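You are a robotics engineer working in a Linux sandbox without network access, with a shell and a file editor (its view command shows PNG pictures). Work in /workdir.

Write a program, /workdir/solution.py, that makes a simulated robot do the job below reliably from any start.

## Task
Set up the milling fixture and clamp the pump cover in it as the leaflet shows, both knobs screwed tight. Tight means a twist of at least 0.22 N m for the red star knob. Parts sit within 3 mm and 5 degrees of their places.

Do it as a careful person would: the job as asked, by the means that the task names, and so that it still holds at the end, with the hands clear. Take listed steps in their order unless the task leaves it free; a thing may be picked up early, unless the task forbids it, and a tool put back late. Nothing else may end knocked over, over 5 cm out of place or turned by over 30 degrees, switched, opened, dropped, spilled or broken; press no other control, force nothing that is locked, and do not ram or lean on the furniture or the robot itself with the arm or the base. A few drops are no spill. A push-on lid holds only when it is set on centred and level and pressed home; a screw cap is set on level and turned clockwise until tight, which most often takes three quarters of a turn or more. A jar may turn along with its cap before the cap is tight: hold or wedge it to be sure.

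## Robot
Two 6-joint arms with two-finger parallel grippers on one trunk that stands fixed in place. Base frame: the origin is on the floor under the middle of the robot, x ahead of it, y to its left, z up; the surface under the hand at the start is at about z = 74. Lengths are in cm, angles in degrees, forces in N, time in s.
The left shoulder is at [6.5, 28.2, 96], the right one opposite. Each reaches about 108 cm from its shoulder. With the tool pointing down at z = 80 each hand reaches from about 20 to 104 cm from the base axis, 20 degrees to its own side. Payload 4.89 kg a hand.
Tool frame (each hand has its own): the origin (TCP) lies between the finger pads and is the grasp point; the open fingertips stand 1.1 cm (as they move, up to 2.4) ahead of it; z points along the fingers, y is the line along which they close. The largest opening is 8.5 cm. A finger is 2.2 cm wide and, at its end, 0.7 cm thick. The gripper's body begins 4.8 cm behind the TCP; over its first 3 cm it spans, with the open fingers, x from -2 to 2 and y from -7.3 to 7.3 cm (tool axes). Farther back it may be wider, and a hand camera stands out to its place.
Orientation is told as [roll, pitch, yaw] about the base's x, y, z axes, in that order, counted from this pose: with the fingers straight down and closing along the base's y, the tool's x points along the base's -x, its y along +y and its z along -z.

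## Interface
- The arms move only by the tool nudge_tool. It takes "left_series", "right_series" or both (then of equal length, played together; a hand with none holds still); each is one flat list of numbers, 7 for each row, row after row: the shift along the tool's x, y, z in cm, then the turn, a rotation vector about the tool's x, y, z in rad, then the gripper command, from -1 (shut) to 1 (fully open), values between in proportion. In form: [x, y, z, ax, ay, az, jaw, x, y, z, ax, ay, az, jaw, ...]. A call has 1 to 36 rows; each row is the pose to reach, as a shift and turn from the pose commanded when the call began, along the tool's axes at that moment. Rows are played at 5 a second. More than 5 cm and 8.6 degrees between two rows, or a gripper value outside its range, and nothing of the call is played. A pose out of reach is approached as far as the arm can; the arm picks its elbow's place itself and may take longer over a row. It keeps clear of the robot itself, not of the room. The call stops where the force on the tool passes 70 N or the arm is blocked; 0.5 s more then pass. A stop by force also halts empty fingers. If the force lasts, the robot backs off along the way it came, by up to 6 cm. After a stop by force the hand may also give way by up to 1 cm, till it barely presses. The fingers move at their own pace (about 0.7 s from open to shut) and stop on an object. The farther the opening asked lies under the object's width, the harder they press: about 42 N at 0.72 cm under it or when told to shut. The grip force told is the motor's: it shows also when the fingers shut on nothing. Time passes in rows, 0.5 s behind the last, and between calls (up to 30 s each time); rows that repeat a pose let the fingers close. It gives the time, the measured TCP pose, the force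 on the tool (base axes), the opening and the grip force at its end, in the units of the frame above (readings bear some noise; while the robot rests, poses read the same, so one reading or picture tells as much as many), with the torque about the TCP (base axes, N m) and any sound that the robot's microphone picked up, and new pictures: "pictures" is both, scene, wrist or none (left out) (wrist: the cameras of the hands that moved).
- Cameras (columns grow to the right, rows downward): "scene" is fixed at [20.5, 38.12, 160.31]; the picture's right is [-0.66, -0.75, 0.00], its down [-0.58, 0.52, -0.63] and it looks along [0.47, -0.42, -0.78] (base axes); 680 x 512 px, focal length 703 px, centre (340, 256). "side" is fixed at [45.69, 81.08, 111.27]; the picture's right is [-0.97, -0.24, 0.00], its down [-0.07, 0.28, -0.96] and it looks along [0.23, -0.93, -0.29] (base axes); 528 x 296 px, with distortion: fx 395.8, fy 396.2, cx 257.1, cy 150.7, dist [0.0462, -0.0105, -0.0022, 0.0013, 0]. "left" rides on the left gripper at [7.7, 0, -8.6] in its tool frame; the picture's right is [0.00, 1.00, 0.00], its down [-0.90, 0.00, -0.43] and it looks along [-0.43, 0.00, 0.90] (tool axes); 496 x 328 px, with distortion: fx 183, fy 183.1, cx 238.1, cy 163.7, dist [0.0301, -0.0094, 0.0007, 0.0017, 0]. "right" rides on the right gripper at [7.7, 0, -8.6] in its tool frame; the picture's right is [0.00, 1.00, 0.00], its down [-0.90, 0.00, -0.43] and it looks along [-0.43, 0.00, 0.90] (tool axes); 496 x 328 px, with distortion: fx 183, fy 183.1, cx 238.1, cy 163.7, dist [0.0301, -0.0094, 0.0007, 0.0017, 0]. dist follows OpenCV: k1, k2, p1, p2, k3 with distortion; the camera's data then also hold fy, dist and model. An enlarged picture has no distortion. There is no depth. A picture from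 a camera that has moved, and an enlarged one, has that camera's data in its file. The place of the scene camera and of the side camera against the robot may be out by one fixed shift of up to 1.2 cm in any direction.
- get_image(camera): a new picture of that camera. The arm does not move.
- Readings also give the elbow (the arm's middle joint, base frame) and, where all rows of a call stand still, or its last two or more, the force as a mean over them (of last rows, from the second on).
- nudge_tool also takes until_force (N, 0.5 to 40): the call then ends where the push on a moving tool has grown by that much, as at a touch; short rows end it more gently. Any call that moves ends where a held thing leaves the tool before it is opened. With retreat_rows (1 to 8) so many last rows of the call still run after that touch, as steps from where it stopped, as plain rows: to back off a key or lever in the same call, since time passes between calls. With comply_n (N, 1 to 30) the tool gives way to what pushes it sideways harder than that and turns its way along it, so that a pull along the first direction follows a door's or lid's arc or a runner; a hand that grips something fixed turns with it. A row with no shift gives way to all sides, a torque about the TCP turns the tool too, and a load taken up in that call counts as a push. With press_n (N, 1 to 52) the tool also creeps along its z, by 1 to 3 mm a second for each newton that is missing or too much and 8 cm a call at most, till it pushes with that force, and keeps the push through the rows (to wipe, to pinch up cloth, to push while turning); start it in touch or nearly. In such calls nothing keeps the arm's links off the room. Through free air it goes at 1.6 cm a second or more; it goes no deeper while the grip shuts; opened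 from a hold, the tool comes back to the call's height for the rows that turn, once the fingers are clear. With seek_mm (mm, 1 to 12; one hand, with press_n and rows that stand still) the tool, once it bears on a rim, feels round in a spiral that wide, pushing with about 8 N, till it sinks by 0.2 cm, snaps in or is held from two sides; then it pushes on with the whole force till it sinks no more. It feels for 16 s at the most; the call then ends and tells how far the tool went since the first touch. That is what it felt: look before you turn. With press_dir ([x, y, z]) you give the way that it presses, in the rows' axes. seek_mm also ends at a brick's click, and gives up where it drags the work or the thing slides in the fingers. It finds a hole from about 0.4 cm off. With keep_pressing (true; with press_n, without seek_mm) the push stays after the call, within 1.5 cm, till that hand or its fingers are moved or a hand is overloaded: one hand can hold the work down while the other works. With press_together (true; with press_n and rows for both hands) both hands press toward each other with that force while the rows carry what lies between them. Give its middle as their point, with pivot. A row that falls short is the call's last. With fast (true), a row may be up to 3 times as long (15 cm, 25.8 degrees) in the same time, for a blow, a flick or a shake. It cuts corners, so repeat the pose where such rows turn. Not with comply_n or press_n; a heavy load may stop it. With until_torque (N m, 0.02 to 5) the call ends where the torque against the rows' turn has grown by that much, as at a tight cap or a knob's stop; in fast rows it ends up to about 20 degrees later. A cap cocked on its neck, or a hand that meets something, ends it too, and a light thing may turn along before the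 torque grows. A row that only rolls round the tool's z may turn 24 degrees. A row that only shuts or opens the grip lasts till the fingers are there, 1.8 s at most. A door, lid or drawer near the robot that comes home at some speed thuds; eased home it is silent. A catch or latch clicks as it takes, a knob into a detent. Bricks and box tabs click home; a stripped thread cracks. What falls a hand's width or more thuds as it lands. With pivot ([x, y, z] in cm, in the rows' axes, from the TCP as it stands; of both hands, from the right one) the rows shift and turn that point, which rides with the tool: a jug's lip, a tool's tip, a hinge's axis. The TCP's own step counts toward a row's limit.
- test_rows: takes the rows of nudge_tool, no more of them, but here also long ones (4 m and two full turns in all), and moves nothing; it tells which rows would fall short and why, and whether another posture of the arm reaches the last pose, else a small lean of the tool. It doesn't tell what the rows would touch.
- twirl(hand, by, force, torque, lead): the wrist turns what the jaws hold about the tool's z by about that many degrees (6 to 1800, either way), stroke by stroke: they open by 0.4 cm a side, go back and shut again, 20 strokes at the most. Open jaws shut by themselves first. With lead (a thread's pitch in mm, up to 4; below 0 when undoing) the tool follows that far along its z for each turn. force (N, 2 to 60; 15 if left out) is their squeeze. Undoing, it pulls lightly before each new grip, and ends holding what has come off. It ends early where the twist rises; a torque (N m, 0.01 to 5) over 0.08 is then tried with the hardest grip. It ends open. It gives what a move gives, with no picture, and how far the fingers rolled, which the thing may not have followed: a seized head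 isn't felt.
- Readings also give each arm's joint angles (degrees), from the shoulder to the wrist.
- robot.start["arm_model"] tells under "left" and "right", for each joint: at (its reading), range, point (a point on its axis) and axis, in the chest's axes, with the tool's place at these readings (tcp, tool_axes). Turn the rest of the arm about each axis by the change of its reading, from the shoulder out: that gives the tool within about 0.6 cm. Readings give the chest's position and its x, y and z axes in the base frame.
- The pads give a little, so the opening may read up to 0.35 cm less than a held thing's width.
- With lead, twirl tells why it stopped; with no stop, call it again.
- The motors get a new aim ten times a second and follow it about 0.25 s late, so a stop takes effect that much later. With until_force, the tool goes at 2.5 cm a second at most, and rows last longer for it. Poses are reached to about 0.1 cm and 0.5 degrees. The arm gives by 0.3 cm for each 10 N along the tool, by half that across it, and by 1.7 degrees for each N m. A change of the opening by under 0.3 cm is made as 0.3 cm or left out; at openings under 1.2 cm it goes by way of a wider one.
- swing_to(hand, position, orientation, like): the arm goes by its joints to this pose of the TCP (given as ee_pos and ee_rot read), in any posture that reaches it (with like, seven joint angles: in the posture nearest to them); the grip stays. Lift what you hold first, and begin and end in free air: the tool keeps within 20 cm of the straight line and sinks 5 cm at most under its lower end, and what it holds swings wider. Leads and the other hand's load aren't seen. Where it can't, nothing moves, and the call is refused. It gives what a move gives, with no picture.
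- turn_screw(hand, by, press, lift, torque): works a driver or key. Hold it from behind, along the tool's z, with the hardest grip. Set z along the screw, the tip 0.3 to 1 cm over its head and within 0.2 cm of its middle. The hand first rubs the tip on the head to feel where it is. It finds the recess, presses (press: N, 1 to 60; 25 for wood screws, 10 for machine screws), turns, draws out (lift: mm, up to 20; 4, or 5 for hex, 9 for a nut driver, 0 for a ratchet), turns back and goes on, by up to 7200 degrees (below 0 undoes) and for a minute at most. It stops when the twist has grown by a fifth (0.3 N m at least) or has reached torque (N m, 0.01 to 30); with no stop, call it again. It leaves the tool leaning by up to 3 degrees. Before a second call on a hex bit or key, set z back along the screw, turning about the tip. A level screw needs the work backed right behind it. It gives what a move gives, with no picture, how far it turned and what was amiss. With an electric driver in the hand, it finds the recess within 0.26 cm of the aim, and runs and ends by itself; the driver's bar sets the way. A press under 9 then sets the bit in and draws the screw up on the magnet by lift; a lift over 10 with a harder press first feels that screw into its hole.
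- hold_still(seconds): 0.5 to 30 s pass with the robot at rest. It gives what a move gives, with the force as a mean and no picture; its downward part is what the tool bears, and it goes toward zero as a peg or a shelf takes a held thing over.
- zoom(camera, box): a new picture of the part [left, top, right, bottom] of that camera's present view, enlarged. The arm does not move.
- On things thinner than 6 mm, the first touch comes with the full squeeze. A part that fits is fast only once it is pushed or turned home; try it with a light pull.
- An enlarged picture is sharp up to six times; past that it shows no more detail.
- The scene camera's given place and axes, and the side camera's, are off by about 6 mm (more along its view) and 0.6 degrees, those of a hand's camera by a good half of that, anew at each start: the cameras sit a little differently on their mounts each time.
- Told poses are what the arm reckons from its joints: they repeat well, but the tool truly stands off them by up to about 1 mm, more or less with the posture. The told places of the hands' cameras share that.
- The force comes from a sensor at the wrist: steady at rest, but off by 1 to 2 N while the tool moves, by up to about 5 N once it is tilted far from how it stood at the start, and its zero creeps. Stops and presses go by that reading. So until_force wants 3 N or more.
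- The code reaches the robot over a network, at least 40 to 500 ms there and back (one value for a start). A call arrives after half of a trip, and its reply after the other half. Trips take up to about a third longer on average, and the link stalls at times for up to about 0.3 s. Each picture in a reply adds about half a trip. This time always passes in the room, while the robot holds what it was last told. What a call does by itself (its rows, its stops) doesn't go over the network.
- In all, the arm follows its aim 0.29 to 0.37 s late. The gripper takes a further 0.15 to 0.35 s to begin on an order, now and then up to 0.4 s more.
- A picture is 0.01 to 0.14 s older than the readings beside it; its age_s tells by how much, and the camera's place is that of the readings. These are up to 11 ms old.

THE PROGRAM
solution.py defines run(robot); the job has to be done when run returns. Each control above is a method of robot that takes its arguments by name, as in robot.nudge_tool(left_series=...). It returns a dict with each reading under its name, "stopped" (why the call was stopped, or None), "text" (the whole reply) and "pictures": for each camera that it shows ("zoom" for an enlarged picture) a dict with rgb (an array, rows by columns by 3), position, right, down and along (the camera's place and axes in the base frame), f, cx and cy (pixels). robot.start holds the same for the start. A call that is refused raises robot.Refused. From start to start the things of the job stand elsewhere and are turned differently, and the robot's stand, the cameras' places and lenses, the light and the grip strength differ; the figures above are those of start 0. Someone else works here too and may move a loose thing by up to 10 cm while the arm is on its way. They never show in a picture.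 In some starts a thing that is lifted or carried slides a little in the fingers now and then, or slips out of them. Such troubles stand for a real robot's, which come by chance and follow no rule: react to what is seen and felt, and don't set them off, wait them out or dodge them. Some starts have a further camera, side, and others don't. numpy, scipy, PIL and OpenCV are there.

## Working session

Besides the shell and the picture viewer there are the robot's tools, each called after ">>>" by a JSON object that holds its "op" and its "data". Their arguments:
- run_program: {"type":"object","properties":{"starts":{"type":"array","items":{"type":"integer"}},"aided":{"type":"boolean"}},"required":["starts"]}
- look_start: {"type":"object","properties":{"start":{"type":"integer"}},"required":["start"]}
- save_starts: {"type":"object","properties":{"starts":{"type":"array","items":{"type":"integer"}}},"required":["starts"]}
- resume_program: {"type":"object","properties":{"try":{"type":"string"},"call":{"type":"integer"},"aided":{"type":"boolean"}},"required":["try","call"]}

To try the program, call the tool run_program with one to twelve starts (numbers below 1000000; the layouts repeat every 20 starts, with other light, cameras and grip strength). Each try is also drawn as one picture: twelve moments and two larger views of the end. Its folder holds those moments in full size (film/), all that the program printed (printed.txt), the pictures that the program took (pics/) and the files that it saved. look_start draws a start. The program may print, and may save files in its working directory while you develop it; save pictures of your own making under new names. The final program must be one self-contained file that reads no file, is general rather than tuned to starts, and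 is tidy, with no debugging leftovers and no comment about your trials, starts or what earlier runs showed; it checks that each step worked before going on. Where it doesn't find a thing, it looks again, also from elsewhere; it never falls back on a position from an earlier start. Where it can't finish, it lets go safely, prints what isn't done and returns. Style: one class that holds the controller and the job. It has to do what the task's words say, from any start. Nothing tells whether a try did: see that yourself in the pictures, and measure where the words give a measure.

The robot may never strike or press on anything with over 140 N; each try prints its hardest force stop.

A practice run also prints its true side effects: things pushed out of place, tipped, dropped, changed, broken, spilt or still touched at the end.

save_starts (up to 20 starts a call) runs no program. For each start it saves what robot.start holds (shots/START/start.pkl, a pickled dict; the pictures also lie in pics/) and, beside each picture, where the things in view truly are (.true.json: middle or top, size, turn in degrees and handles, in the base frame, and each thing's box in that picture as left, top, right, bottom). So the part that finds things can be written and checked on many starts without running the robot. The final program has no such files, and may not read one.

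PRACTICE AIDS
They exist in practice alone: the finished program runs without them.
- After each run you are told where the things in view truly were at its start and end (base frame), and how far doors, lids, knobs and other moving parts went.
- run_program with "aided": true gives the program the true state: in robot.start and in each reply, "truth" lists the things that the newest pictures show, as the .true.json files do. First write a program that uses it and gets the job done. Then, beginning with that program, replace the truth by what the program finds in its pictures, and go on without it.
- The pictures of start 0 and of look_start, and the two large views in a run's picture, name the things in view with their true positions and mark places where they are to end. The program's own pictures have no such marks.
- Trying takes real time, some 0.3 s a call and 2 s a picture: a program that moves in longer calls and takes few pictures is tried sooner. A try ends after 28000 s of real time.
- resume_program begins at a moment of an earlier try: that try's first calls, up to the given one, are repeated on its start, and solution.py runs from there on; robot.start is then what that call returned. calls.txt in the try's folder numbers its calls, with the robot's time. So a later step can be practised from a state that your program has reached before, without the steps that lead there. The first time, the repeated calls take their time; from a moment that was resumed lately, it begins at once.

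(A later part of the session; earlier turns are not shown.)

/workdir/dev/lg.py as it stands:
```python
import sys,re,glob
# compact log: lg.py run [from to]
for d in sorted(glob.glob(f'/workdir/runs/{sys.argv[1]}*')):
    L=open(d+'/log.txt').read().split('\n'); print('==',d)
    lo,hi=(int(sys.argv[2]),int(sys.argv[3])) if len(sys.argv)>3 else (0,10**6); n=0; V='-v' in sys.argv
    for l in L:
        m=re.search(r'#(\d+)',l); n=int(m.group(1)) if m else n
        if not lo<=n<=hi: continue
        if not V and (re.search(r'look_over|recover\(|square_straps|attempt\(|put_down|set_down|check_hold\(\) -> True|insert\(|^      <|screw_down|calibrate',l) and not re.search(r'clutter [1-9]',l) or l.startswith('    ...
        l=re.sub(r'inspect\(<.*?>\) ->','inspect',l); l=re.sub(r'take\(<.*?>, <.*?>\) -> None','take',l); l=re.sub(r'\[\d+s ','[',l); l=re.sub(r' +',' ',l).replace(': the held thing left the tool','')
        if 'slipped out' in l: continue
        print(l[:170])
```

```bash
cd /workdir && cat src/b_shapes.py src/c_fit.py
```

```text
# ---------------------------------------------------------------- shapes of the things

def circle(radius, z, x=0.0, y=0.0, lobes=0.0, count=40):
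    angle = np.arange(count) * 2 * np.pi / count
    radius = radius - lobes * np.cos(5 * angle)
    return np.c_[x + radius * np.cos(angle), y + radius * np.sin(angle), np.full(count, z)]


def oblong(x0, x1, y0, y1, z):
    return np.array([[x0, y0, z], [x1, y0, z], [x1, y1, z], [x0, y1, z]], float)


def turned(*profile):
    return np.array([circle(radius, z) for z, radius in profile])


def block(x0, x1, y0, y1, z0, z1):
    return np.array([oblong(x0, x1, y0, y1, z0), oblong(x0, x1, y0, y1, z1)])


def solid_edges(rings):
    """Rows of (start, end, normal of one face, normal of the other, is it a crease) of stacked rings."""
    after = np.roll(rings, -1, axis=1)
    walls = unit(np.cross(after[1:] - rings[:-1], rings[1:] - after[:-1]))
    cap = np.tile([0.0, 0.0, 1.0], (1, rings.shape[1], 1))
    groups = ((rings, after, np.concatenate([-cap, walls]), np.concatenate([walls, cap])),
              (rings[:-1], rings[1:], np.roll(walls, 1, axis=1), walls))
    edges = np.concatenate([np.concatenate(group, -1).reshape(-1, 12) for group in groups])
    crease = ((edges[:, 6:9] * edges[:, 9:]).sum(1) < 0.5) | (edges[:, 11] > 0.999)
    return np.c_[edges, crease]


def mark_edges(ring):
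    """The same rows for a line drawn on the top face or, at z = 0, on the bottom face."""
    normal = np.tile([0, 0, -1 if ring[0, 2] == 0 else 1], (len(ring), 1))
    return np.c_[ring, np.roll(ring, -1, axis=0), normal, normal, np.ones(len(ring))]


def shape(name, colour, solids, marks=(), rests=(), period=360, spacing=0.25, **more):
    """A thing made of convex solids, with its edges cut into short pieces.

    rests: the turns that bring it into the other poses in which it may lie or lean.
    period: the turn about its z after which it looks the same; 0 for a round thing.
    area: the least and the most that it shows of its colour from above (cm2).
    width, grip, inset: how wide it is between the fingers, where (x, z) they take it, and how far
    their tips go past that place.
    """
    groups = [solid_edges(rings) for rings in solids] + [mark_edges(ring) for ring in marks]
    edges = np.concatenate(groups)
    owner = np.concatenate([np.full(len(group), k if k < len(solids) else -1) for k, group in enumerate(groups)])
    run = edges[:, 3:6] - edges[:, :3]
    length = np.linalg.norm(run, axis=1)
    pieces = np.ceil(length / spacing).astype(int)
    index = np.repeat(np.arange(len(edges)), pieces)
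    along = np.concatenate([(np.arange(n) + 0.5) / n for n in pieces])
    corners = [rings.reshape(-1, 3) for rings in solids]
    every = np.concatenate(corners)
    centre = np.array([0, 0, (every[:, 2].min() + every[:, 2].max()) / 2])
    return SimpleNamespace(
        name=name, colour=colour, period=period, rests=[np.eye(4), *rests], solids=corners, corners=every,
        centre=centre, radius=np.linalg.norm(every - centre, axis=1).max(), height=every[:, 2].max(),
        planes=[np.unique(ConvexHull(c).equations.round(4), axis=0) for c in corners],
        points=edges[index, :3] + run[index] * along[:, None], runs=(run / pieces[:, None])[index],
        faces=edges[index, 6:12].reshape(-1, 2, 3), crease=edges[index, 12] > 0, owner=owner[index], **more)


def tilts(axis, *angles):
    return [turn(axis, angle) for angle in angles]


def slot(z):
    ring = circle(0.475, z)
    ring[:, 0] += -0.42 + 0.19 * np.sign(ring[:, 0])
    return ring


SPIGOT = turned((0, 0.4), (0.1, 0.5), (1.4, 0.5))
COLLAR = turned((1.4, 1.0), (2.52, 1.0), (2.6, 0.92))
PAD = shape("rest pad", "black", [SPIGOT, turned((1.4, 1.2), (2.92, 1.2), (3.0, 1.12))],
            rests=tilts("y", 62, 90, 180), period=0, area=(2.3, 18), width=2.4, grip=(0, 2.2), inset=0.62)
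POST = shape("heel post", "grey", [SPIGOT, turned((1.4, 0.9), (4.5, 0.9), (4.58, 0.82))],
             rests=tilts("y", 90, 180), period=0, area=(0.7, 18), width=1.8, grip=(0, 3.0), inset=1.2)
LARGE_PIN = shape("large pin", "yellow", [SPIGOT, COLLAR, turned((2.6, 0.6), (4.1, 0.6), (4.6, 0.38))],
                  rests=tilts("y", 69, 90, 105), period=0, area=(1, 15), width=2.0, grip=(0, 2.0), inset=0.45)
SMALL_PIN = shape("small pin", "blue", [SPIGOT, COLLAR, turned((2.6, 0.4), (4.1, 0.4), (4.6, 0.18))],
                  rests=tilts("y", 69, 90, 111), period=0, area=(1, 15), width=2.0, grip=(0, 2.0), inset=0.45)
WASHER = shape("washer", "yellow", [turned((0, 1.09), (0.06, 1.15), (0.72, 1.15), (0.78, 1.09))],
               [circle(0.52, 0), circle(0.52, 0.78)], rests=tilts("y", 90), period=0,
               area=(1, 15), width=2.3, grip=(0, 0.4), inset=0.27)
STAR = np.array([circle(1.69 * k, z, lobes=0.195 * k, count=60) for z, k in ((1.2, 1), (2.18, 1), (2.36, 0.9))])
KNOB = shape("star knob", "red", [turned((0, 0.85), (1.2, 0.95)), STAR],
             [circle(0.43, 0), circle(0.43, 2.36), circle(0.55, 2.36)], rests=tilts("y", 58, 90, 180), period=72,
             area=(2.5, 30), width=3.45, grip=(0, 1.75), inset=0.95)
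BEVELLED = np.array([oblong(x, 3.73, -1.18, 1.18, z) for x, z in ((-3.73, 0), (-3.73, 0.5), (-2.2, 1.2))])
STRAP = shape("strap", "black", [BEVELLED], [slot(0), slot(1.2)], rests=tilts("x", 180, 90, -90) + tilts("y", 90),
              area=(2.3, 50), width=2.4, grip=(-0.4, 0.6), inset=0.42)
COVER_HOLES = [(0.61, -2.0, -0.8), (0.415, 2.2, 0.9), (0.75, 0.1, 0),
               *[(0.235, x, y) for x in (-5.75, 5.75) for y in (-1.78, 1.78)]]
COVER = shape("pump cover", "grey", [block(-6.5, 6.5, -2.5, 2.5, 0, 1.6)],
              [circle(r, z, x, y, count=20) for r, x, y in COVER_HOLES for z in (0, 1.6)],
              rests=tilts("x", 180, 90, -90, 25, -25, 48, -48) + tilts("y", 90, -90), spacing=0.35,
              area=(20, 110), width=5.0, grip=(0, 0.8), inset=0.6)
STAND = shape("pin stand", "grey", [block(-7, 7, -4.6, 4.6, 0, 2.1)], period=180, spacing=0.35, area=(70, 250))
LUMP = shape("unknown thing", "grey", [turned((0, 1.8), (4.0, 1.8))], period=0)
KINDS = (STAND, COVER, STRAP, KNOB, PAD, POST, WASHER, LARGE_PIN, SMALL_PIN)

PLATE_HEIGHT, STUD_HEIGHT, STUD = 3.4, 6.05, 8.6
BUSHES = [(-11.8, 0), (-5.4, 0), (-2.0, -0.8), (2.2, 0.9), (5.4, 0), (11.8, 0)]
STRIPE = oblong(-13.6, 13.6, -5.85, -5.3, 1e-3)
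BUSH_ROW = shape("bushes", "black", [turned((0, 0.75), (1e-3, 0.75)) + (x, y, 0) for x, y in BUSHES])
PLATE = shape("plate", "grey", [block(-14.2, 14.2, -6.2, 6.2, 0, 1e-3)],
              [STRIPE, *[circle(0.75, 1e-3, x, y) for x, y in BUSHES]], spacing=0.35)
FIXTURE = shape("fixture", "black",
                [block(-15.9, 15.9, -7.5, 7.5, -PLATE_HEIGHT, -2.2), block(-14.2, 14.2, -6.2, 6.2, -2.2, 0),
                 *[block(x - 0.4, x + 0.4, -0.4, 0.4, 0, STUD_HEIGHT) for x in (-STUD, STUD)],
                 *[block(x - 0.5, x + 0.5, y - 0.5, y + 0.5, -2.2, -1.7) for x in (-15.1, 15.1) for y in (-5.2, 5.2)]])


def step(kind, x, y, z, lead_in, yaw=0):
    """A part's seat on the plate, and how far above it the part meets its hole, pins or stud."""
    return SimpleNamespace(kind=kind, seat=shift(x, y, z) @ turn("z", yaw), lead_in=lead_in,
                           name=f"{kind.name} ({'middle' if x == 0 else 'left' if x < 0 else 'right'})")


LEAFLET = (
    step(PAD, *BUSHES[1], -1.4, 1.4), step(PAD, *BUSHES[4], -1.4, 1.4),
    step(LARGE_PIN, *BUSHES[2], -1.4, 1.4), step(SMALL_PIN, *BUSHES[3], -1.4, 1.4),
    step(COVER, 0, 0, 1.6, 1.6),
    step(POST, *BUSHES[0], -1.4, 1.4), step(POST, *BUSHES[5], -1.4, 1.4),
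    step(STRAP, -STUD - 0.4, 0, 3.2, 2.85, 180), step(STRAP, STUD + 0.4, 0, 3.2, 2.85),
    step(WASHER, -STUD, 0, 4.4, 1.65), step(WASHER, STUD, 0, 4.4, 1.65),
    step(KNOB, -STUD, 0, 5.2, 0.85), step(KNOB, STUD, 0, 5.2, 0.85),
)


# ---------------------------------------------------------------- fitting a shape to a picture

def project(view, points, camera=None):
    local = apply(inverse(view.camera if camera is None else camera), points)
    return view.f * local[..., :2] / np.maximum(local[..., 2:], 0.5) + view.centre


def on_level(view, pixels, z):
    """Where the rays through the pixels meet the height z."""
    flat = (np.asarray(pixels, float) - view.centre) / view.f
    rays = flat @ view.camera[:3, :2].T + view.camera[:3, 2]
    return view.camera[:3, 3] + rays * (z - view.camera[2, 3]) / np.minimum(rays[..., 2:], -0.05)


def scale_at(view, point):
    """Pixels to a cm at this point."""
    return view.f / max(apply(inverse(view.camera), point)[2], 0.5)


def within(view, pixels, margin=0):
    return ((pixels >= margin) & (pixels <= np.array(view.image.shape[1::-1]) - 1 - margin)).all(-1)


def behind(planes, points, eye):
    """Which points the convex solid hides from the eye."""
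    depth = points @ planes[:, :3].T + planes[:, 3] + 0.03
    slope = (eye - points) @ planes[:, :3].T
    cut = -depth / np.where(np.abs(slope) < 1e-9, 1e-9, slope)
    enter = np.where(slope < -1e-9, cut, 0).max(1)
    return np.where(slope < -1e-9, 1, cut).min(1) > np.maximum(enter, 0)


def outline(view, kind, pose):
    """The visible pieces of the thing's edges: points in its frame, pixels, normals and lengths."""
    eye = apply(inverse(pose), view.camera[:3, 3])
    facing = (kind.faces @ (eye - kind.points)[:, :, None])[..., 0] > 0
    index = np.flatnonzero((facing[:, 0] != facing[:, 1]) | (facing[:, 0] & kind.crease))
    for k, planes in enumerate(kind.planes):
        index = index[(kind.owner[index] == k) | ~behind(planes, kind.points[index], eye)]
    points = apply(pose, kind.points[index])
    pixels = project(view, points)
    run = project(view, apply(pose, kind.points[index] + kind.runs[index])) - pixels
    seen = within(view, pixels, 2)
    for planes in view.blockers:
        seen &= ~behind(planes, points, view.camera[:3, 3])
    seen[seen] = view.lines[tuple(np.round(pixels[seen]).astype(int).T[::-1])]
    length = np.linalg.norm(run, axis=1)
    return SimpleNamespace(points=kind.points[index][seen], pixels=pixels[seen], length=length[seen],
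                           normals=unit(run[seen])[:, ::-1] * (1, -1), share=length[seen].sum() / length.sum())


def edge_offsets(view, line, reach):
    """How far across each piece of the outline the nearest clear edge lies (pixels), and how clear it is."""
    steps = np.arange(-math.ceil(2 * reach) - 6, math.ceil(2 * reach) + 7) / 2
    across = line.pixels[:, None] + steps[:, None] * line.normals[:, None]
    aside = line.normals[:, None, ::-1] * (1.2, -1.2)
    profile = sum(cv2.remap(view.image, (across + k * aside).astype(np.float32), None, cv2.INTER_LINEAR,
                            borderMode=cv2.BORDER_REPLICATE) for k in (-1, 0, 1)) / 3
    slope = np.linalg.norm(gaussian_filter1d(profile, 1.6, axis=1, order=1), axis=2) * 2
    before, here, after = slope[:, :-2], slope[:, 1:-1], slope[:, 2:]
    clear = here ** 2 / (here ** 2 + 0.012 ** 2) * ((here >= before) & (here > after) & (np.abs(steps[1:-1]) <= reach))
    best = np.argmax(clear * here ** 0.3 * np.exp(-(steps[1:-1] / reach) ** 2), axis=1)
    before, here, after, clear = (a[np.arange(len(best)), best] for a in (before, here, after, clear))
    fine = np.clip((after - before) / np.maximum(2 * here - before - after, 1e-9), -1, 1) / 4
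    return steps[1:-1][best] + fine, clear


def pulls(view, kind, poses, reach):
    """Per piece of the outline in the first pose: the offset to its edge, the reach and the weight of that
    edge, and how far the piece moves in each of the other poses. Lengths are in pixels."""
    line = outline(view, kind, poses[0])
    if len(line.points) < 12:
        return np.empty((0, len(poses) + 2))
    offset, clear = edge_offsets(view, line, reach)
    weight = clear * line.length / scale_at(view, apply(poses[0], kind.centre)) / (0.5 + 0.1 * reach) ** 2
    moved = [((project(view, apply(pose, line.points)) - line.pixels) * line.normals).sum(1) for pose in poses[1:]]
    return np.column_stack([offset, np.full_like(offset, reach), weight, *moved])


def refine(views, kind, pose, play, reach=0.4, axes=np.eye(3)):
    """Pull the pose onto the pictures' edges.

    play: how far it is likely to be off, along (cm) and about (degrees) the given axes.
    """
    basis = np.kron(np.eye(2), axes) * np.r_[play[:3], np.radians(play[3:])]
    pivot, state = apply(pose, kind.centre), np.zeros(6)
    for reaches in np.geomspace([max(reach * scale_at(view, pivot), 2.5) for view in views], 2.0, 7):
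        poses = [twisted(pose, basis @ (state + nudge), pivot) for nudge in np.eye(7, 6, -1) * 0.01]
        rows = np.concatenate([pulls(view, kind, poses, pixels) for view, pixels in zip(views, reaches)])
        if len(rows) == 0:
            break
        (offset, span, trust), jacobian, step = rows.T[:3], rows[:, 3:] / 0.01, np.zeros(6)
        for _ in range(4):
            weight = trust / (1 + ((offset - jacobian @ step) / (0.35 * span)) ** 2)
            step = np.linalg.solve(jacobian.T * weight @ jacobian + np.eye(6), jacobian.T * weight @ offset - state)
        state += step
    return twisted(pose, basis @ state, pivot)


def support(view, kind, pose):
    """The share of the thing's outline that lies on edges of the picture."""
    line = outline(view, kind, pose)
    if len(line.points) < 12:
        return 0.0
    slack = 0.7 + 0.02 * scale_at(view, apply(pose, kind.centre))
    offset, clear = edge_offsets(view, line, 1.5 * slack)
    return float(np.average(clear * np.exp(-0.5 * (offset / slack) ** 2), weights=line.length))
```

```bash
cd /workdir && cat src/d_find.py src/e_room.py
```

```text
# ---------------------------------------------------------------- finding things in a picture

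def ramp(value, zero, one):
    return np.clip((value - zero) / (one - zero), 0, 1)


def hues(rgb):
    """Per pixel: red and blue against green, and the brightness, as logarithms."""
    level = np.log(cv2.GaussianBlur(rgb.astype(np.float32), (0, 0), 0.8) + 4)
    return np.dstack([level[..., 0] - level[..., 1], level[..., 2] - level[..., 1], level.max(2)])


def table_hue(rgb, known=(-0.29, -0.15, 4.6)):
    hue = hues(rgb)
    green = (np.abs(hue - known) < (0.12, 0.14, 0.9)).all(2)
    return np.median(hue[green], axis=0) if green.mean() > 0.08 else np.array(known)


def colour_maps(rgb, table):
    """Per pixel, from 0 to 1, how much it looks like each colour of the parts, and like the table."""
    a, b, light = np.moveaxis((hues(rgb) - table).astype(np.float32), 2, 0)
    red = ramp(a + 0.4 * b, 0.5, 0.75)
    yellow = ramp(b - 0.5 * a, -0.15, -0.4) * (1 - red)
    blue = ramp(b - a, 0.35, 0.65) * ramp(light, -0.9, -0.6)
    plain = 1 - np.maximum.reduce([red, yellow, blue])
    neutral, dark = ramp(a, 0.05, 0.19), ramp(light, -0.6, -0.9)
    return {"red": red, "yellow": yellow, "blue": blue, "green": plain * (1 - neutral) * (1 - dark),
            "grey": plain * neutral * ramp(light, -0.6, -0.3),
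            "black": plain * np.maximum(neutral * ramp(light, 0.25, -0.05), dark)}


def paint(view, solids):
    """The pixels that the convex solids (corners in the base frame) cover."""
    canvas = np.zeros(view.image.shape[:2], np.uint8)
    for corners in solids:
        pixels = np.round(project(view, corners) * 8).astype(np.int32)
        cv2.fillConvexPoly(canvas, cv2.convexHull(pixels), 1, shift=3)
    return canvas > 0


def silhouette(view, kind, pose):
    return paint(view, [apply(pose, corners) for corners in kind.solids])


def grown(mask, pixels):
    size = 2 * int(round(abs(pixels))) + 1
    brush = cv2.getStructuringElement(cv2.MORPH_ELLIPSE, (size, size))
    return (cv2.dilate if pixels > 0 else cv2.erode)(mask.astype(np.uint8), brush) > 0


def rule_out(view, kind, pose, colours, lines=True):
    """Take these colours of a known thing, and its lines, out of the search for other things."""
    scale, dots = scale_at(view, pose[:3, 3]), np.zeros_like(view.lines)
    dots[tuple(np.round(outline(view, kind, pose).pixels).astype(int).T[::-1])] = lines
    covered = grown(silhouette(view, kind, pose), 0.3 * scale)
    view.lines &= ~grown(dots, (0.3 if kind is FIXTURE else 0.22) * scale)
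    view.backdrop |= covered
    for colour in colours:
        view.open[colour] &= ~covered


def rule_out_loose(view, seen):
    """A wide thing may have parts on it, and a doubtful one may be something else."""
    rule_out(view, seen.kind, seen.pose, ["grey"] if seen.kind.radius > 5 else view.open, seen.quality > 0.72)


def edge_field(image):
    """Per pixel, the direction of an edge as a vector at twice its angle; its length is near 1 on a clear edge."""
    soft = cv2.GaussianBlur(image, (0, 0), 0.7)
    dx, dy = cv2.Sobel(soft, -1, 1, 0, scale=1 / 8), cv2.Sobel(soft, -1, 0, 1, scale=1 / 8)
    xx, yy, xy = (dx * dx).sum(2), (dy * dy).sum(2), (dx * dy).sum(2)
    return np.dstack([xx - yy, 2 * xy]) / (xx + yy + 0.025 ** 2)[..., None]


def close_up(view, kind, point, radius):
    """The part of the view round a point, at a size that suits the thing, with the signs of it per pixel."""
    density = float(np.clip(26 / kind.radius, 5, 10))
    zoom = density / scale_at(view, point)
    half = int((1.2 * kind.radius + radius + 0.6) * density)
    warp = np.c_[np.eye(2) * zoom, half - zoom * project(view, point)]

    def cut(layer, border):
        layer = cv2.GaussianBlur(layer, (0, 0), 0.4 / zoom) if zoom < 0.7 else layer
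        return cv2.warpAffine(layer, warp, (2 * half + 1, 2 * half + 1), borderMode=border)

    image = cut(view.image, cv2.BORDER_REPLICATE)
    edges = edge_field(image) * cut((view.lines & ~view.fingers).astype(np.float32), cv2.BORDER_CONSTANT)[..., None]
    colour = cut((view.colours[kind.colour] - 0.5) * view.open[kind.colour], cv2.BORDER_CONSTANT)
    return SimpleNamespace(image=image, camera=view.camera, f=view.f * zoom, centre=view.centre * zoom + warp[:, 2],
                           blockers=[], lines=np.ones(colour.shape, bool), density=density,
                           signs=np.dstack([edges, colour]).astype(np.float32))


def colour_template(small, kind, pose):
    inside = silhouette(small, kind, pose)
    around = grown(inside, 0.5 * small.density) & ~inside
    return inside / max(inside.sum(), 1) - around / max(around.sum(), 1)


def slide(small, kind, pose, radius):
    """Slide the thing over its level, by up to the radius, to where it suits best: (how well, the pose)."""
    line = outline(small, kind, pose)
    template = np.zeros_like(small.signs)
    x, y = np.round(line.pixels).astype(int).T
    nx, ny = line.normals.T
    np.add.at(template[..., :2], (y, x), np.c_[nx * nx - ny * ny, 2 * nx * ny] * line.length[:, None])
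    template /= max(line.length.sum(), 1)
    template[..., 2] = colour_template(small, kind, pose)
    room = int(radius * small.density) + 1
    _, best, _, place = cv2.minMaxLoc(cv2.matchTemplate(small.signs, template[room:-room, room:-room], cv2.TM_CCORR))
    middle = apply(pose, kind.centre)
    return best, shift(*(on_level(small, project(small, middle) + place - room, middle[2]) - middle)) @ pose


def quality(view, kind, pose):
    """From 0 to 1, how well the thing in this pose agrees with the picture's edges and, where they tell, colours."""
    small, inside = close_up(view, kind, apply(pose, kind.centre), 0), silhouette(view, kind, pose)
    contrast = float((colour_template(small, kind, pose) * small.signs[..., 2]).sum())
    blends_in = (inside & view.backdrop & ~view.open[kind.colour]).sum() / max(inside.sum(), 1)
    return 0.7 * support(view, kind, pose) + 0.3 * (contrast + 0.3 * blends_in)


def resting(kind, rest, yaw, x, y, level):
    """The pose of a thing that lies on the level with its middle over (x, y)."""
    pose = turn("z", yaw) @ rest @ shift(*-kind.centre)
    return shift(x, y, level - apply(pose, kind.corners)[:, 2].min()) @ pose


FLAT = (0.5, 0.5, 0.05, 0.1, 0.1, 8)
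LOOSE = (0.6, 0.6, 0.6, 10, 10, 10)


def sighting(views, kind, pose):
    """The thing in this pose, with its quality in the views; it counts for less if much of it is hidden."""
    shares = [outline(view, kind, pose).share for view in views]
    mean = np.dot(shares, [quality(view, kind, pose) for view in views]) / max(sum(shares), 0.6 * len(views))
    return SimpleNamespace(kind=kind, pose=pose, quality=mean, middle=apply(pose, kind.centre))


def best_of(sightings):
    """The sighting that suits best; an upright one wins a near tie."""
    return max(sightings, key=lambda seen: seen.quality + 0.04 * (seen.pose[2, 2] > 0.999))


def recognise(view, kind, pixel, level, radius):
    """The best sighting of a thing that rests on the level near this pixel; a flat one is also tried upside down."""
    small = close_up(view, kind, on_level(view, pixel, level + 1), radius)
    found = []
    for rest in kind.rests:
        span = kind.period if abs(rest[2, 2]) > 0.99 else 360
        height = apply(resting(kind, rest, 0, 0, 0, level), kind.centre)[2]
        x, y, _ = on_level(view, pixel, height)
        trials = [slide(small, kind, resting(kind, rest, yaw, x, y, level), radius)
                  for yaw in np.arange(0, max(span, 1), min(15, 28 / kind.radius))]
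        trials.sort(key=lambda trial: -trial[0])
        other_ways = [t for t in trials if abs(wrap(yaw_of(t[1] @ inverse(trials[0][1])))) > 90]
        for _, pose in trials[:1] + other_ways[:1]:
            found.append(sighting([view], kind, refine([view], kind, pose, FLAT, 0.3)))
        if best_of(found).quality > 0.8 and (kind.period < 360 or rest is not kind.rests[0]):
            break
    return best_of(found)


def leaning(views, seen):
    """The same thing with its tilt and height set free, or turned end for end, if that suits clearly better."""
    def settled(pose):
        pose = refine(views, kind, refine(views[:1], kind, pose, LOOSE, 0.5), LOOSE, 0.5)
        return sighting(views, kind, refine(views, kind, pose, LOOSE, 0.2))

    kind, ray = seen.kind, unit(seen.middle - views[0].camera[:3, 3])
    free = best_of(settled(shift(*ray * farther) @ seen.pose) for farther in (0, 1.2, -1.2))
    free = best_of([free, *[settled(free.pose @ shift(*kind.centre) @ turn(axis, 180) @ shift(*-kind.centre))
                            for axis in ("xyz" if kind.period == 360 else "x")]])
    return free if free.quality > seen.quality + 0.06 else seen


def plate_in(view, guess, radius):
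    """The plate's pose by this picture alone: first by the bushes, then by all its lines."""
    small = close_up(view, BUSH_ROW, guess[:3, 3], radius)
    ray = view.camera[:3, 3] - guess[:3, 3]
    trials = [slide(small, BUSH_ROW, shift(*ray * nearer) @ guess, radius) for nearer in np.arange(-0.09, 0.1, 0.015)]
    pose = refine([view], BUSH_ROW, max(trials, key=lambda trial: trial[0])[1], (0.3, 0.3, 0.3, 0.3, 0.3, 2), 0.4)
    return refine([view], PLATE, pose, (0.2, 0.2, 0.2, 0.5, 0.5, 0.5), 0.15)


def stripe_in(view, z):
    """The plate's pose as far as its red stripe tells it, or None."""
    red = (view.colours["red"] > 0.3) & ~view.fingers
    count, labels = cv2.connectedComponents(grown(red, 1).astype(np.uint8))
    for label in range(1, count):
        points = on_level(view, np.argwhere((labels == label) & red)[:, ::-1], z)[:, :2]
        middle, size, angle = cv2.minAreaRect(points.astype(np.float32))
        if 23 < max(size) < 32 and min(size) < 2:
            angle += 90 * (size[0] < size[1])
            ways = [plate_in(view, shift(*middle, z) @ turn("z", angle + flip) @ shift(*-STRIPE.mean(0)), 2)
                    for flip in (0, 180)]
            pose = max(ways, key=lambda way: quality(view, PLATE, way))
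            if support(view, PLATE, pose) > 0.6:
                return shift(*on_level(view, project(view, pose[:3, 3]), z)) @ turn("z", yaw_of(pose))
    return None


def fit_camera(views, plate):
    """The camera's error on its mount and the plate's pose that best explain the views, and the misfit (pixels)."""
    matches = []
    for view, pose in views:
        line = outline(view, PLATE, pose)
        offset, clear = edge_offsets(view, line, 2.5)
        matches.append((view, line, line.pixels + offset[:, None] * line.normals, clear))

    def solution(x):
        return twisted(np.eye(4), x[:6]), twisted(plate, x[6:] * (1, 1, 1, 0, 0, 1), plate[:3, 3])

    def misfit(x):
        error, pose = solution(x)
        return np.concatenate([
            ((project(view, apply(pose, line.points), view.camera @ error) - found) * line.normals).sum(1) * clear
            for view, line, found, clear in matches] + [x[9:11]])

    result = least_squares(misfit, np.zeros(12), loss="soft_l1", f_scale=0.5, x_scale="jac")
    return *solution(result.x), float(np.median(np.abs(result.fun)))


def largest_patch(mask):
    count, labels, stats, _ = cv2.connectedComponentsWithStats(mask.astype(np.uint8), connectivity=4)
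    return labels == 1 + np.argmax(stats[1:, cv2.CC_STAT_AREA]) if count > 1 else mask

# ---------------------------------------------------------------- the hand and the room round it

HANDS = {"left": 1, "right": -1}
SHOULDERS = {hand: np.array([6.0, 42.0 * side, 96.0]) for hand, side in HANDS.items()}
ARM_LENGTH, WRIST_OFFSET, WRIST_LINK, HAND_LENGTH = 81.2, 13.3, 10.0, 24.2
DOWN = np.diag([-1.0, 1.0, -1.0, 1.0])
HAND_BOXES = np.array([(-2, 2, -7.3, 7.3, -9.9, -4.3), (-5.3, 3.8, -3.8, 3.8, -20, -8.2),
                       (3.8, 8.7, -1.4, 1.4, -11.6, -8.2), (8.7, 9.7, -1.4, 1.4, -11.6, -9.2)])
MAP_CORNER, MAP_CELL, MAP_SIZE = np.array([10.0, -85.0]), 0.2, (600, 850)
MAP_GRID = np.stack(np.meshgrid(*map(np.arange, MAP_SIZE), indexing="ij"), -1) * MAP_CELL + MAP_CORNER
GAPS = (0.15, 0.4, 0.8, 1.5)
STEEPEST = 55


def tool_pose(position, angles):
    """The tool's pose from its position and its roll, pitch and yaw."""
    return frame(Rotation.from_euler("xyz", angles, degrees=True).as_matrix(), position) @ DOWN


def bearing(hand, position):
    """The direction in which the arm stretches to this place; the wrist's range lies evenly about it."""
    x, y = position[:2] - SHOULDERS[hand][:2]
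    return math.degrees(math.atan2(y, x) + HANDS[hand] * math.asin(min(WRIST_OFFSET / math.hypot(x, y), 1)))


def wrist_of(hand, tool):
    """The wrist's outer and inner end, and the level directions along and across the arm."""
    outer = apply(tool, (0, 0, -HAND_LENGTH))
    along, across = turn("z", bearing(hand, outer))[:3, :2].T
    return outer, outer + WRIST_LINK * unit(np.cross(across, tool[:3, 2])), along, across


def overreach(hand, tool):
    """How far the pose lies beyond the arm's reach; below 0, how much there is to spare."""
    _, inner, along, _ = wrist_of(hand, tool)
    arm = inner - SHOULDERS[hand]
    return arm @ along - math.sqrt(ARM_LENGTH ** 2 - arm[2] ** 2)


def drawn_in(hand, tool):
    """The pose, drawn toward the shoulder as far as it is out of reach."""
    return shift(*-wrist_of(hand, tool)[2] * max(overreach(hand, tool), 0)) @ tool


def tool_angles(hand, tool):
    """Roll, pitch and yaw, with the yaw in the wrist's range."""
    roll, pitch, yaw = Rotation.from_matrix((tool @ DOWN)[:3, :3]).as_euler("xyz", degrees=True)
    middle = bearing(hand, tool[:3, 3])
    return np.array([roll, pitch, middle + wrap(yaw - middle)])


def wrist_turn(hand, tool):
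    return abs(tool_angles(hand, tool)[2] - bearing(hand, tool[:3, 3]))


def lean_of(tool):
    return 180 - tilt_of(tool)


def line_of(hand, start, goal, stride):
    """Poses from the start to the goal, a row apart."""
    a, b = (np.r_[pose[:3, 3], tool_angles(hand, pose)] for pose in (start, goal))
    count = math.ceil(max(np.linalg.norm((b - a)[:3]) / stride, np.abs(b - a)[3:].sum() / 8, 1))
    return [tool_pose(between[:3], between[3:]) for between in np.linspace(a, b, count + 1)[1:]]


def fingertip(opening):
    """How far the fingertips stand ahead of the TCP."""
    return float(np.interp(opening, (0, 1.8, 2.4, 3.5, 5, 6, 8.5), (2.38, 2.42, 2.38, 2.28, 2.05, 1.87, 1.08)))


def finger_boxes(opening):
    """Rows of (x0, x1, y0, y1, z0, z1) in the tool's frame: tip, finger and knuckle, of each side."""
    y, z = opening / 2, fingertip(opening)
    side = np.array([(-1.1, 1.1, y, y + 0.7, z - 0.65, z), (-1.1, 1.1, y, y + 1.35, z - 4.2, z - 0.65),
                     (-1.45, 1.45, y + 0.1, y + 3.4, -4.8, z - 4.0)])
    return np.r_[side, side[:, [0, 1, 3, 2, 4, 5]] * (1, 1, -1, -1, 1, 1)]


def box_points(box, spacing):
    """Points all over the faces of a box."""
    bounds = np.reshape(box, (3, 2))
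    grid = np.meshgrid(*[np.linspace(a, b, math.ceil((b - a) / spacing) + 1) for a, b in bounds])
    points = np.stack(grid, -1).reshape(-1, 3)
    return points[(points[:, :, None] == bounds).any((1, 2))]


@functools.lru_cache(maxsize=None)
def gripper_points(opening):
    return np.concatenate([box_points(box, 0.55) for box in finger_boxes(opening)]
                          + [box_points(box, 1.0) for box in HAND_BOXES])


def arm_points(hand, tool, opening):
    """Points on the gripper and the wrist; all but the fingers' are lowered, for a margin."""
    local = gripper_points(round(opening, 1))
    gripper = apply(tool, local) - np.outer(local[:, 2] < -2.5, (0, 0, 0.5))
    outer, inner, _, across = wrist_of(hand, tool)
    middles = np.array([outer, *[inner + HANDS[hand] * across * WRIST_OFFSET * share for share in (0, 0.5, 1)]])
    return np.r_[gripper, (middles[:, None] + np.r_[circle(6, -3, count=24), circle(3, -6, count=12)]).reshape(-1, 3)]


def cells(points):
    index = np.round((points[..., :2] - MAP_CORNER) / MAP_CELL).astype(int)
    return np.clip(index[..., 0], 0, MAP_SIZE[0] - 1), np.clip(index[..., 1], 0, MAP_SIZE[1] - 1)


def height_map(ground, things):
    """The ground with each (kind, pose) on it; a solid counts up to its top all over its footprint."""
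    heights = ground.copy()
    solids = [apply(pose, corners) for kind, pose in things for corners in kind.solids]
    for corners in sorted(solids, key=lambda c: c[:, 2].max()):
        footprint = cv2.convexHull(np.stack(cells(corners)[::-1], 1).astype(np.int32))
        cv2.fillConvexPoly(heights, footprint, float(corners[:, 2].max()))
    return np.maximum(heights, ground)


def mapped(view, mask, z):
    """The cells of the map that show in the mask at the height z."""
    pixels = project(view, np.dstack([MAP_GRID, np.full(MAP_SIZE, z)])).astype(np.float32)
    return cv2.remap(mask.astype(np.uint8), pixels, None, cv2.INTER_NEAREST) > 0


def widened(heights, gap):
    size = 2 * math.ceil(gap / MAP_CELL) + 1
    return cv2.dilate(heights, cv2.getStructuringElement(cv2.MORPH_ELLIPSE, (size, size)))


def clearance(room, points):
    """The widest of GAPS that the points keep sideways from all that reaches their height, or 0."""
    index = cells(points)
    return max((gap for gap in GAPS if (points[:, 2] - room[gap][index]).min() > 0.06), default=0)


# ---------------------------------------------------------------- grips

def make_grip(kind, hold, width, pitch, cost, purpose, roll=0.0):
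    """hold: the part's pose in the tool's frame. pitch, roll: the tool's, for setting the part down.

    purpose: to "fit" the part straight away, to "turn" it toward upright, or just to "move" it.
    """
    return SimpleNamespace(kind=kind, hold=hold, width=width, pitch=pitch, roll=roll, cost=cost, purpose=purpose)


def hold_on(kind, spin, lean, inset, aside=0.0, along=0.0):
    """A part's pose in the tool's frame. The fingers close square to its z, leaning about that line."""
    x, z = kind.grip
    return inverse(shift(x + along, 0, z) @ turn("z", spin) @ turn("y", lean) @ DOWN
                   @ shift(-aside, 0, inset - fingertip(kind.width)))


def level_spin(kind, pose):
    """For a round thing, the spin at which the fingers close along a level line."""
    return 0 if kind.period else math.degrees(math.atan2(pose[2, 1], pose[2, 0]))


def laid_down(grip):
    """The tool's pose that brings the part down to the origin, or as near as the hand lets it."""
    tool, local = tool_pose(0, (grip.roll, grip.pitch, 0)), gripper_points(round(grip.width, 1))
    hand = (apply(tool, local)[:, 2] - 0.8 * (local[:, 2] < -2.5)).min() - 0.12
    part = apply(tool @ grip.hold, grip.kind.corners)[:, 2].min()
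    return shift(*-apply(tool @ grip.hold, grip.kind.centre)[:2], -min(part, hand)) @ tool


def fitting_grips(kind, pose):
    spins = {0: range(0, 360, 15), 72: range(18, 378, 36), 360: (0, 180)}[kind.period]
    places = (0, 1.2, -1.2, 2.2) if kind.period == 360 else (0,)
    for spin, along, less, lean in itertools.product(spins, places, (0, 0.2), (0, 12, -12)):
        if tilt_of(pose) < 35 and kind.inset - less > 0.2 and (lean == 0 or kind.grip[1] > 1):
            hold = hold_on(kind, spin + level_spin(kind, pose), lean, kind.inset - less - abs(lean) / 50, 0, along)
            yield make_grip(kind, hold, kind.width, lean, 0.2 * abs(along) + 2 * less + abs(lean) / 20, "fit")


def turning_grips(kind, pose):
    """Grips in which the wrist can stand a fallen part up, or bring an upturned one half the way."""
    spins = {0: range(0, 360, 30), 72: range(0, 360, 18), 360: (0, 180)}[kind.period]
    for spin, lean in itertools.product(np.add(spins, level_spin(kind, pose)), range(-180, 180, 5)):
        tool = pose @ turn("z", spin) @ turn("y", lean) @ DOWN
        halfway = tilt_of(pose) > 100 and abs(lean) > STEEPEST
        pitch = min((wrap(lean - 90), wrap(lean + 90)), key=abs) if halfway else lean
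        if tilt_of(pose) < 10 or abs(tool[2, 1]) > 0.25 or max(lean_of(tool), abs(pitch)) > STEEPEST + 1:
            continue
        for inset, aside in itertools.product((0.3, 0.55, 0.8), (0, 0.6, -0.6)):
            cost = 2 + 2 * halfway + 0.6 * (0.8 - inset) + 0.2 * abs(aside) + 3 * abs(tool[2, 1])
            grip = make_grip(kind, hold_on(kind, spin, lean, inset, aside), kind.width, pitch, cost, "turn")
            laid = laid_down(grip) @ grip.hold
            may_sink = 0.6 * (kind.period < 360) if halfway else 1.2 * (kind.height < 2)
            nose_down = kind is STRAP and laid[2, 0] > 0.5
            if apply(laid, kind.corners)[:, 2].min() < may_sink + 0.01 and not nose_down:
                yield grip


def moving_grips(kind, pose):
    """Grips on any two opposite sides of a part, to lift it out of a tight place, or to tip it off its long edge."""
    points, middle = apply(pose, kind.points), apply(pose, kind.centre)
    low, high = points[:, 2].min() + 0.2, points[:, 2].max() - 0.6
    if kind.period < 360 and abs(pose[2, 2]) > 0.98:
        yaws = range(0, 180, 15)
    else:
        axes = pose[:3, :3].T if kind.period == 360 else [pose[:3, 2], unit(np.cross(pose[:3, 2], (0, 0, 1)))]
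        yaws = [math.degrees(math.atan2(-axis[0], axis[1])) for axis in axes if abs(axis[2]) < 0.2]
    tips = {max(z, low) for z in (low, middle[2] - 0.5, high - 0.6, high)}
    for yaw, flip, pitch, tip in itertools.product(yaws, (0, 180), (0, 20, -20), tips):
        for aside in np.linspace(-1, 1, 2 * int(kind.radius / 0.4) + 3) * (kind.radius + 0.1):
            between = tool_pose((*middle[:2], tip), (0, pitch, yaw + flip)) @ shift(aside, 0, 0)
            x, y, z = apply(inverse(between), points).T
            firm, near = (y[(np.abs(x) < 1.1 + margin) & (z < margin)] for margin in (-0.35, 0.25))
            if len(firm) > 5 and z.min() > -6 and 0.7 < np.ptp(firm) < 7.5 and np.ptp(near) < np.ptp(firm) + 0.15:
                tool = between @ shift(0, (firm.min() + firm.max()) / 2, -fingertip(np.ptp(firm)))
                hold = inverse(tool) @ pose
                roll = 40 * hold[1, 2] if kind.period == 360 and pitch == 0 else 0
                cost = 5 + 0.3 * abs(aside) + 0.5 / np.ptp(firm) + 0.3 * abs(tip - middle[2] + 0.6) - abs(roll) / 20
                yield make_grip(kind, hold, float(np.ptp(firm)), pitch, cost, "move", roll)


def pressing_poses(kind, pose):
    """Poses in which the shut fingertips bear on a part from above, the highest and most central first."""
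    points, middle, found = apply(pose, kind.points), apply(pose, kind.centre), []
    offsets = np.linspace(-0.8, 0.8, 9) * kind.radius
    for pitch, yaw, dx, dy in itertools.product((0, 25, -25), range(0, 360, 30), offsets, offsets):
        tool = tool_pose(middle + (dx, dy, 0), (0, pitch, yaw))
        x, y, z = apply(inverse(tool), points).T
        firm, near = (z[(np.abs(x) < 1.1 + margin) & (np.abs(y) < 0.7 + margin)] for margin in (-0.35, 0.15))
        if len(firm) > 3 and firm.min() < near.min() + 0.2:
            tool = tool @ shift(0, 0, near.min() - fingertip(0))
            found.append((near.min() + 0.4 * math.hypot(dx, dy) + abs(pitch) / 10, tool))
    return [tool for _, tool in sorted(found, key=lambda pair: pair[0])]
```

```bash
cd /workdir && python3 dev/lg.py 023_start74 | cut -c1-220 | head -150
```

```text
== /workdir/runs/023_start74
None
 [#59 l] survey() -> None 
[#59 l] SNAP 59 rest pad (left)
 [#61 l] look_over([67.73 0.69 75.59]) -> ns clutter 76
 [#62 l] inspect <rest pad [67.79 0.76 75.58] tilt 0 yaw -1 q 0.85> 
 [#67 l] take <grip fit at [67.79 0.76 78.04] lean 0 yaw -27 pitch 0 w 2.4 cost 0.2>
 #73 {'press_n': 13} rows 12 pos [52.44, 10.25, 80.05] F [-3.7, 2.8, 12.6] Tz 0.04 w 2.37 
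 [#76 l] on_seat(rest pad (left)) -> <rest pad [52.44 10.21 77.44] tilt 1 yaw -90 q 0.85> 
[#76 l] SNAP 76 rest pad (right)
 [#79 l] inspect <rest pad [38.32 40.74 75.58] tilt 0 yaw -1 q 0.86> 
 [#84 l] take <grip fit at [38.32 40.74 78.04] lean 0 yaw 15 pitch 0 w 2.4 cost 0.2>
 #85 {} rows 31 pos [40.11, 35.42, 83.54] F [-0.4, -0.1, -0.4] Tz 0.01 w 0.0 STRESS row 2 
[#87 l] SNAP 88 rest pad (right)
 [#110 r] survey() -> None 
 [#113 l] look_over([35.24 52.82 75.29]) -> ns clutter 15
 [#118 l] inspect <rest pad [35.35 52.94 75.24] tilt 90 yaw -76 q 0.73> 
 [#124 l] take <grip turn at [35.66 51.73 76.83] lean 40 yaw -76 pitch -50 w 2.4 cost 3.4>
[#136 l] SNAP 137 rest pad (right)
 [#139 l] inspect <rest pad [45.02 47.97 75.58] tilt 0 yaw -1 q 0.84> 
 [#144 l] take <grip fit at [45.02 47.97 78.04] lean 0 yaw 36 pitch 0 w 2.4 cost 0.2>
 #145 {} rows 34 pos [51.83, 3.37, 87.28] F [-1.3, 0.7, 0.1] Tz 0.01 w 0.0 STRESS row 23 
[#147 l] SNAP 149 rest pad (right)
 [#170 r] survey() -> None 
[#170 r] comb(rest pad, fixture, <[52.38 5. 77.49] tilt 0.0 yaw -89.9>, (0, -3, 0)) ...
 [#180 l] inspect None 
[#180 l] comb(rest pad, fixture, <[52.35 4.87 77.38] tilt 0.0 yaw -90.0>, (-9, 3, 0)) ...
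[#182 l] comb(rest pad, fixture, <[52.35 4.87 77.38] tilt 0.0 yaw -90.0>, (9, 3, 0)) ...
[#185 r] comb(rest pad, pump cover, <[36.25 6.4 74.13] tilt 0.0 yaw 170.4>, (0, 0, 0)) ...
 [#188 l] look_over([36.25 6.4 74.13]) -> ns clutter 3
 [#190 l] look_over([36.17 6.34 75.49]) -> ns clutter 4
 [#195 l] inspect None 
 [#197 l] look_over([36.11 6.47 75.32]) -> ns clutter 4
 [#202 l] inspect None 
[#202 l] comb(rest pad, pin stand, <[51.26 32.76 73.99] tilt 0.2 yaw 89.9>, (0, 0, 0)) ...
 [#225 r] survey(70, 24) -> None 
 [#246 l] survey(-70, 24) -> None 
Stopped: no rest pad is in sight.
Not done: rest pad (right), large pin (left), small pin (right), pump cover (middle), heel post (left), heel post (right), strap (left), strap (right), washer (left), was
END t 857.9 calls 250 cpu 316
```

```bash
cd /workdir && python3 dev/lg.py 023_start78 | cut -c1-200 | head -120
```

```text
== /workdir/runs/023_start78
None
 [#59 l] survey() -> None 
[#59 l] SNAP 59 rest pad (left)
 [#61 l] look_over([69.81 0.98 75.58]) -> ns clutter 11
 [#62 l] inspect <rest pad [69.86 0.95 75.57] tilt 0 yaw 1 q 0.88> 
 [#67 l] take <grip fit at [69.86 0.95 78.03] lean 0 yaw -27 pitch 0 w 2.4 cost 0.2>
 #68 {} rows 18 pos [60.94, 7.77, 85.35] F [-0.1, 0.6, -0.9] Tz -0.01 w 0.0 STRESS row 6 
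[#70 l] SNAP 71 rest pad (left)
 [#93 r] survey() -> None 
 [#96 l] look_over([71.43 18.71 75.59]) -> ns clutter 18
 [#97 l] inspect <rest pad [71.44 18.75 75.58] tilt 0 yaw 1 q 0.89> 
 [#102 l] take <grip fit at [71.44 18.75 78.04] lean 0 yaw -4 pitch 0 w 2.4 cost 0.2>
 #103 {} rows 20 pos [69.47, 17.64, 83.39] F [0.2, 0.3, -0.3] Tz 0.0 w 0.0 STRESS row 9 
[#105 l] SNAP 107 rest pad (left)
 [#107 l] look_over([69.47 17.64 83.39]) -> ns clutter 1
 [#109 l] look_over([70.37 13.66 75.58]) -> ns clutter 9
 [#114 l] inspect <rest pad [70.41 13.66 75.52] tilt 180 yaw 180 q 0.87> 
 [#119 l] take <grip turn at [69.76 13.92 76.87] lean 35 yaw -22 pitch 55 w 2.4 cost 5.2>
[#129 l] SNAP 131 rest pad (left)
 [#136 l] inspect <rest pad [44.95 24.02 75.17] tilt 90 yaw -36 q 0.80> 
 [#141 l] take <grip turn at [44.19 23.02 77.01] lean 35 yaw 53 pitch 55 w 2.4 cost 4.4>
[#151 l] SNAP 153 rest pad (left)
 [#154 l] inspect <rest pad [44.94 24.04 75.54] tilt 1 yaw 48 q 0.89> 
 [#159 l] take <grip fit at [44.95 24.04 78. ] lean 1 yaw -11 pitch 0 w 2.4 cost 0.2>
 [#166 l] on_seat(rest pad (left)) -> <rest pad [57.4 10.42 77.47] tilt 0 yaw -89 q 0.85> 
[#166 l] SNAP 168 rest pad (right)
 [#168 l] look_over([76.19 5.55 75.57]) -> ns clutter 105
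 [#173 l] inspect <rest pad [76.23 5.54 75.49] tilt 180 yaw 180 q 0.87> 
 [#178 l] take <grip turn at [75.53 5.6 76.83] lean 35 yaw -5 pitch 55 w 2.4 cost 5.6>
[#188 l] SNAP 190 rest pad (right)
 [#195 l] inspect <rest pad [44.88 24. 75.2 ] tilt 90 yaw -33 q 0.85> 
 [#200 l] take <grip turn at [44.23 23.1 76.84] lean 35 yaw 54 pitch 55 w 2.4 cost 4.3>
[#210 l] SNAP 212 rest pad (right)
 [#213 l] inspect <rest pad [44.93 24.02 75.58] tilt 0 yaw 1 q 0.89> 
 [#218 l] take <grip fit at [44.93 24.02 78.04] lean 0 yaw -14 pitch 0 w 2.4 cost 0.2>
 #219 {} rows 24 pos [49.11, 15.83, 83.39] F [0.1, 1.7, 0.7] Tz 0.02 w 0.0 STRESS row 4 
[#221 l] SNAP 224 rest pad (right)
 [#230 l] inspect <rest pad [46.27 17.78 75.22] tilt 90 yaw 73 q 0.85> 
Trying again: the rest pad is not as it was seen before.
[#235 l] SNAP 238 rest pad (right)
 [#242 l] inspect <rest pad [46.27 17.79 75.2 ] tilt 90 yaw 70 q 0.80> 
Trying again: the rest pad is not as it was seen before.
[#247 l] SNAP 250 rest pad (right)
 [#254 l] inspect <rest pad [46.27 17.78 75.18] tilt 90 yaw 70 q 0.84> 
Trying again: the rest pad is not as it was seen before.
[#259 l] SNAP 262 rest pad (right)
 [#266 l] inspect <rest pad [46.28 17.77 75.25] tilt 90 yaw 74 q 0.81> 
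Trying again: the rest pad is not as it was seen before.
[#271 l] SNAP 274 rest pad (right)
 [#278 l] inspect <rest pad [46.27 17.8 75.24] tilt 90 yaw 72 q 0.84> 
Trying again: the rest pad is not as it was seen before.
[#283 l] SNAP 286 rest pad (right)
 [#290 l] inspect <rest pad [46.28 17.78 75.2 ] tilt 90 yaw 71 q 0.82> 
Trying again: the rest pad is not as it was seen before.
[#295 l] SNAP 298 rest pad (right)
 [#302 l] inspect <rest pad [46.28 17.79 75.2 ] tilt 90 yaw 70 q 0.78> 
Trying again: the rest pad is not as it was seen before.
[#307 l] SNAP 310 rest pad (right)
 [#314 l] inspect <rest pad [46.29 17.77 75.18] tilt 90 yaw 69 q 0.83> 
Trying again: the rest pad is not as it was seen before.
[#319 l] SNAP 322 rest pad (right)
 [#326 l] inspect <rest pad [46.27 17.77 75.2 ] tilt 90 yaw -105 q 0.79> 
Trying again: the rest pad is not as it was seen before.
[#331 l] SNAP 334 rest pad (right)
 [#338 l] inspect <rest pad [46.28 17.78 75.2 ] tilt 90 yaw 29 q 0.84> 
Trying again: the rest pad is not as it was seen before.
[#343 l] SNAP 346 rest pad (right)
 [#350 l] inspect <rest pad [46.26 17.78 75.22] tilt 90 yaw 65 q 0.83> 
Trying again: the rest pad is not as it was seen before.
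[#355 l] SNAP 358 rest pad (right)
 [#362 l] inspect <rest pad [46.27 17.8 75.22] tilt 90 yaw 69 q 0.81> 
Trying again: the rest pad is not as it was seen before.
[#367 l] SNAP 370 rest pad (right)
 [#374 l] inspect <rest pad [46.27 17.78 75.18] tilt 90 yaw 69 q 0.84> 
Trying again: the rest pad is not as it was seen before.
[#379 l] SNAP 382 rest pad (right)
 [#386 l] inspect <rest pad [46.26 17.78 75.22] tilt 90 yaw 78 q 0.84> 
Trying again: the rest pad is not as it was seen before.
[#391 l] SNAP 394 rest pad (right)
 [#398 l] inspect <rest pad [46.28 17.77 75.19] tilt 90 yaw 73 q 0.84> 
Trying again: the rest pad is not as it was seen before.
[#403 l] SNAP 406 rest pad (right)
 [#410 l] inspect <rest pad [46.27 17.77 75.23] tilt 90 yaw 74 q 0.84> 
Trying again: the rest pad is not as it was seen before.
[#415 l] SNAP 418 rest pad (right)
 [#422 l] inspect <rest pad [46.26 17.79 75.25] tilt 90 yaw -105 q 0.82> 
Trying again: the rest pad is not as it was seen before.
Stopped: the rest pad (right) could not be fitted.
Not done: rest pad (right), large pin (left), small pin (right), pump cover (middle), heel post (left), heel post (right), strap (left), strap (right), washer (left), was
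END t 1247.2 calls 429 cpu 376
```

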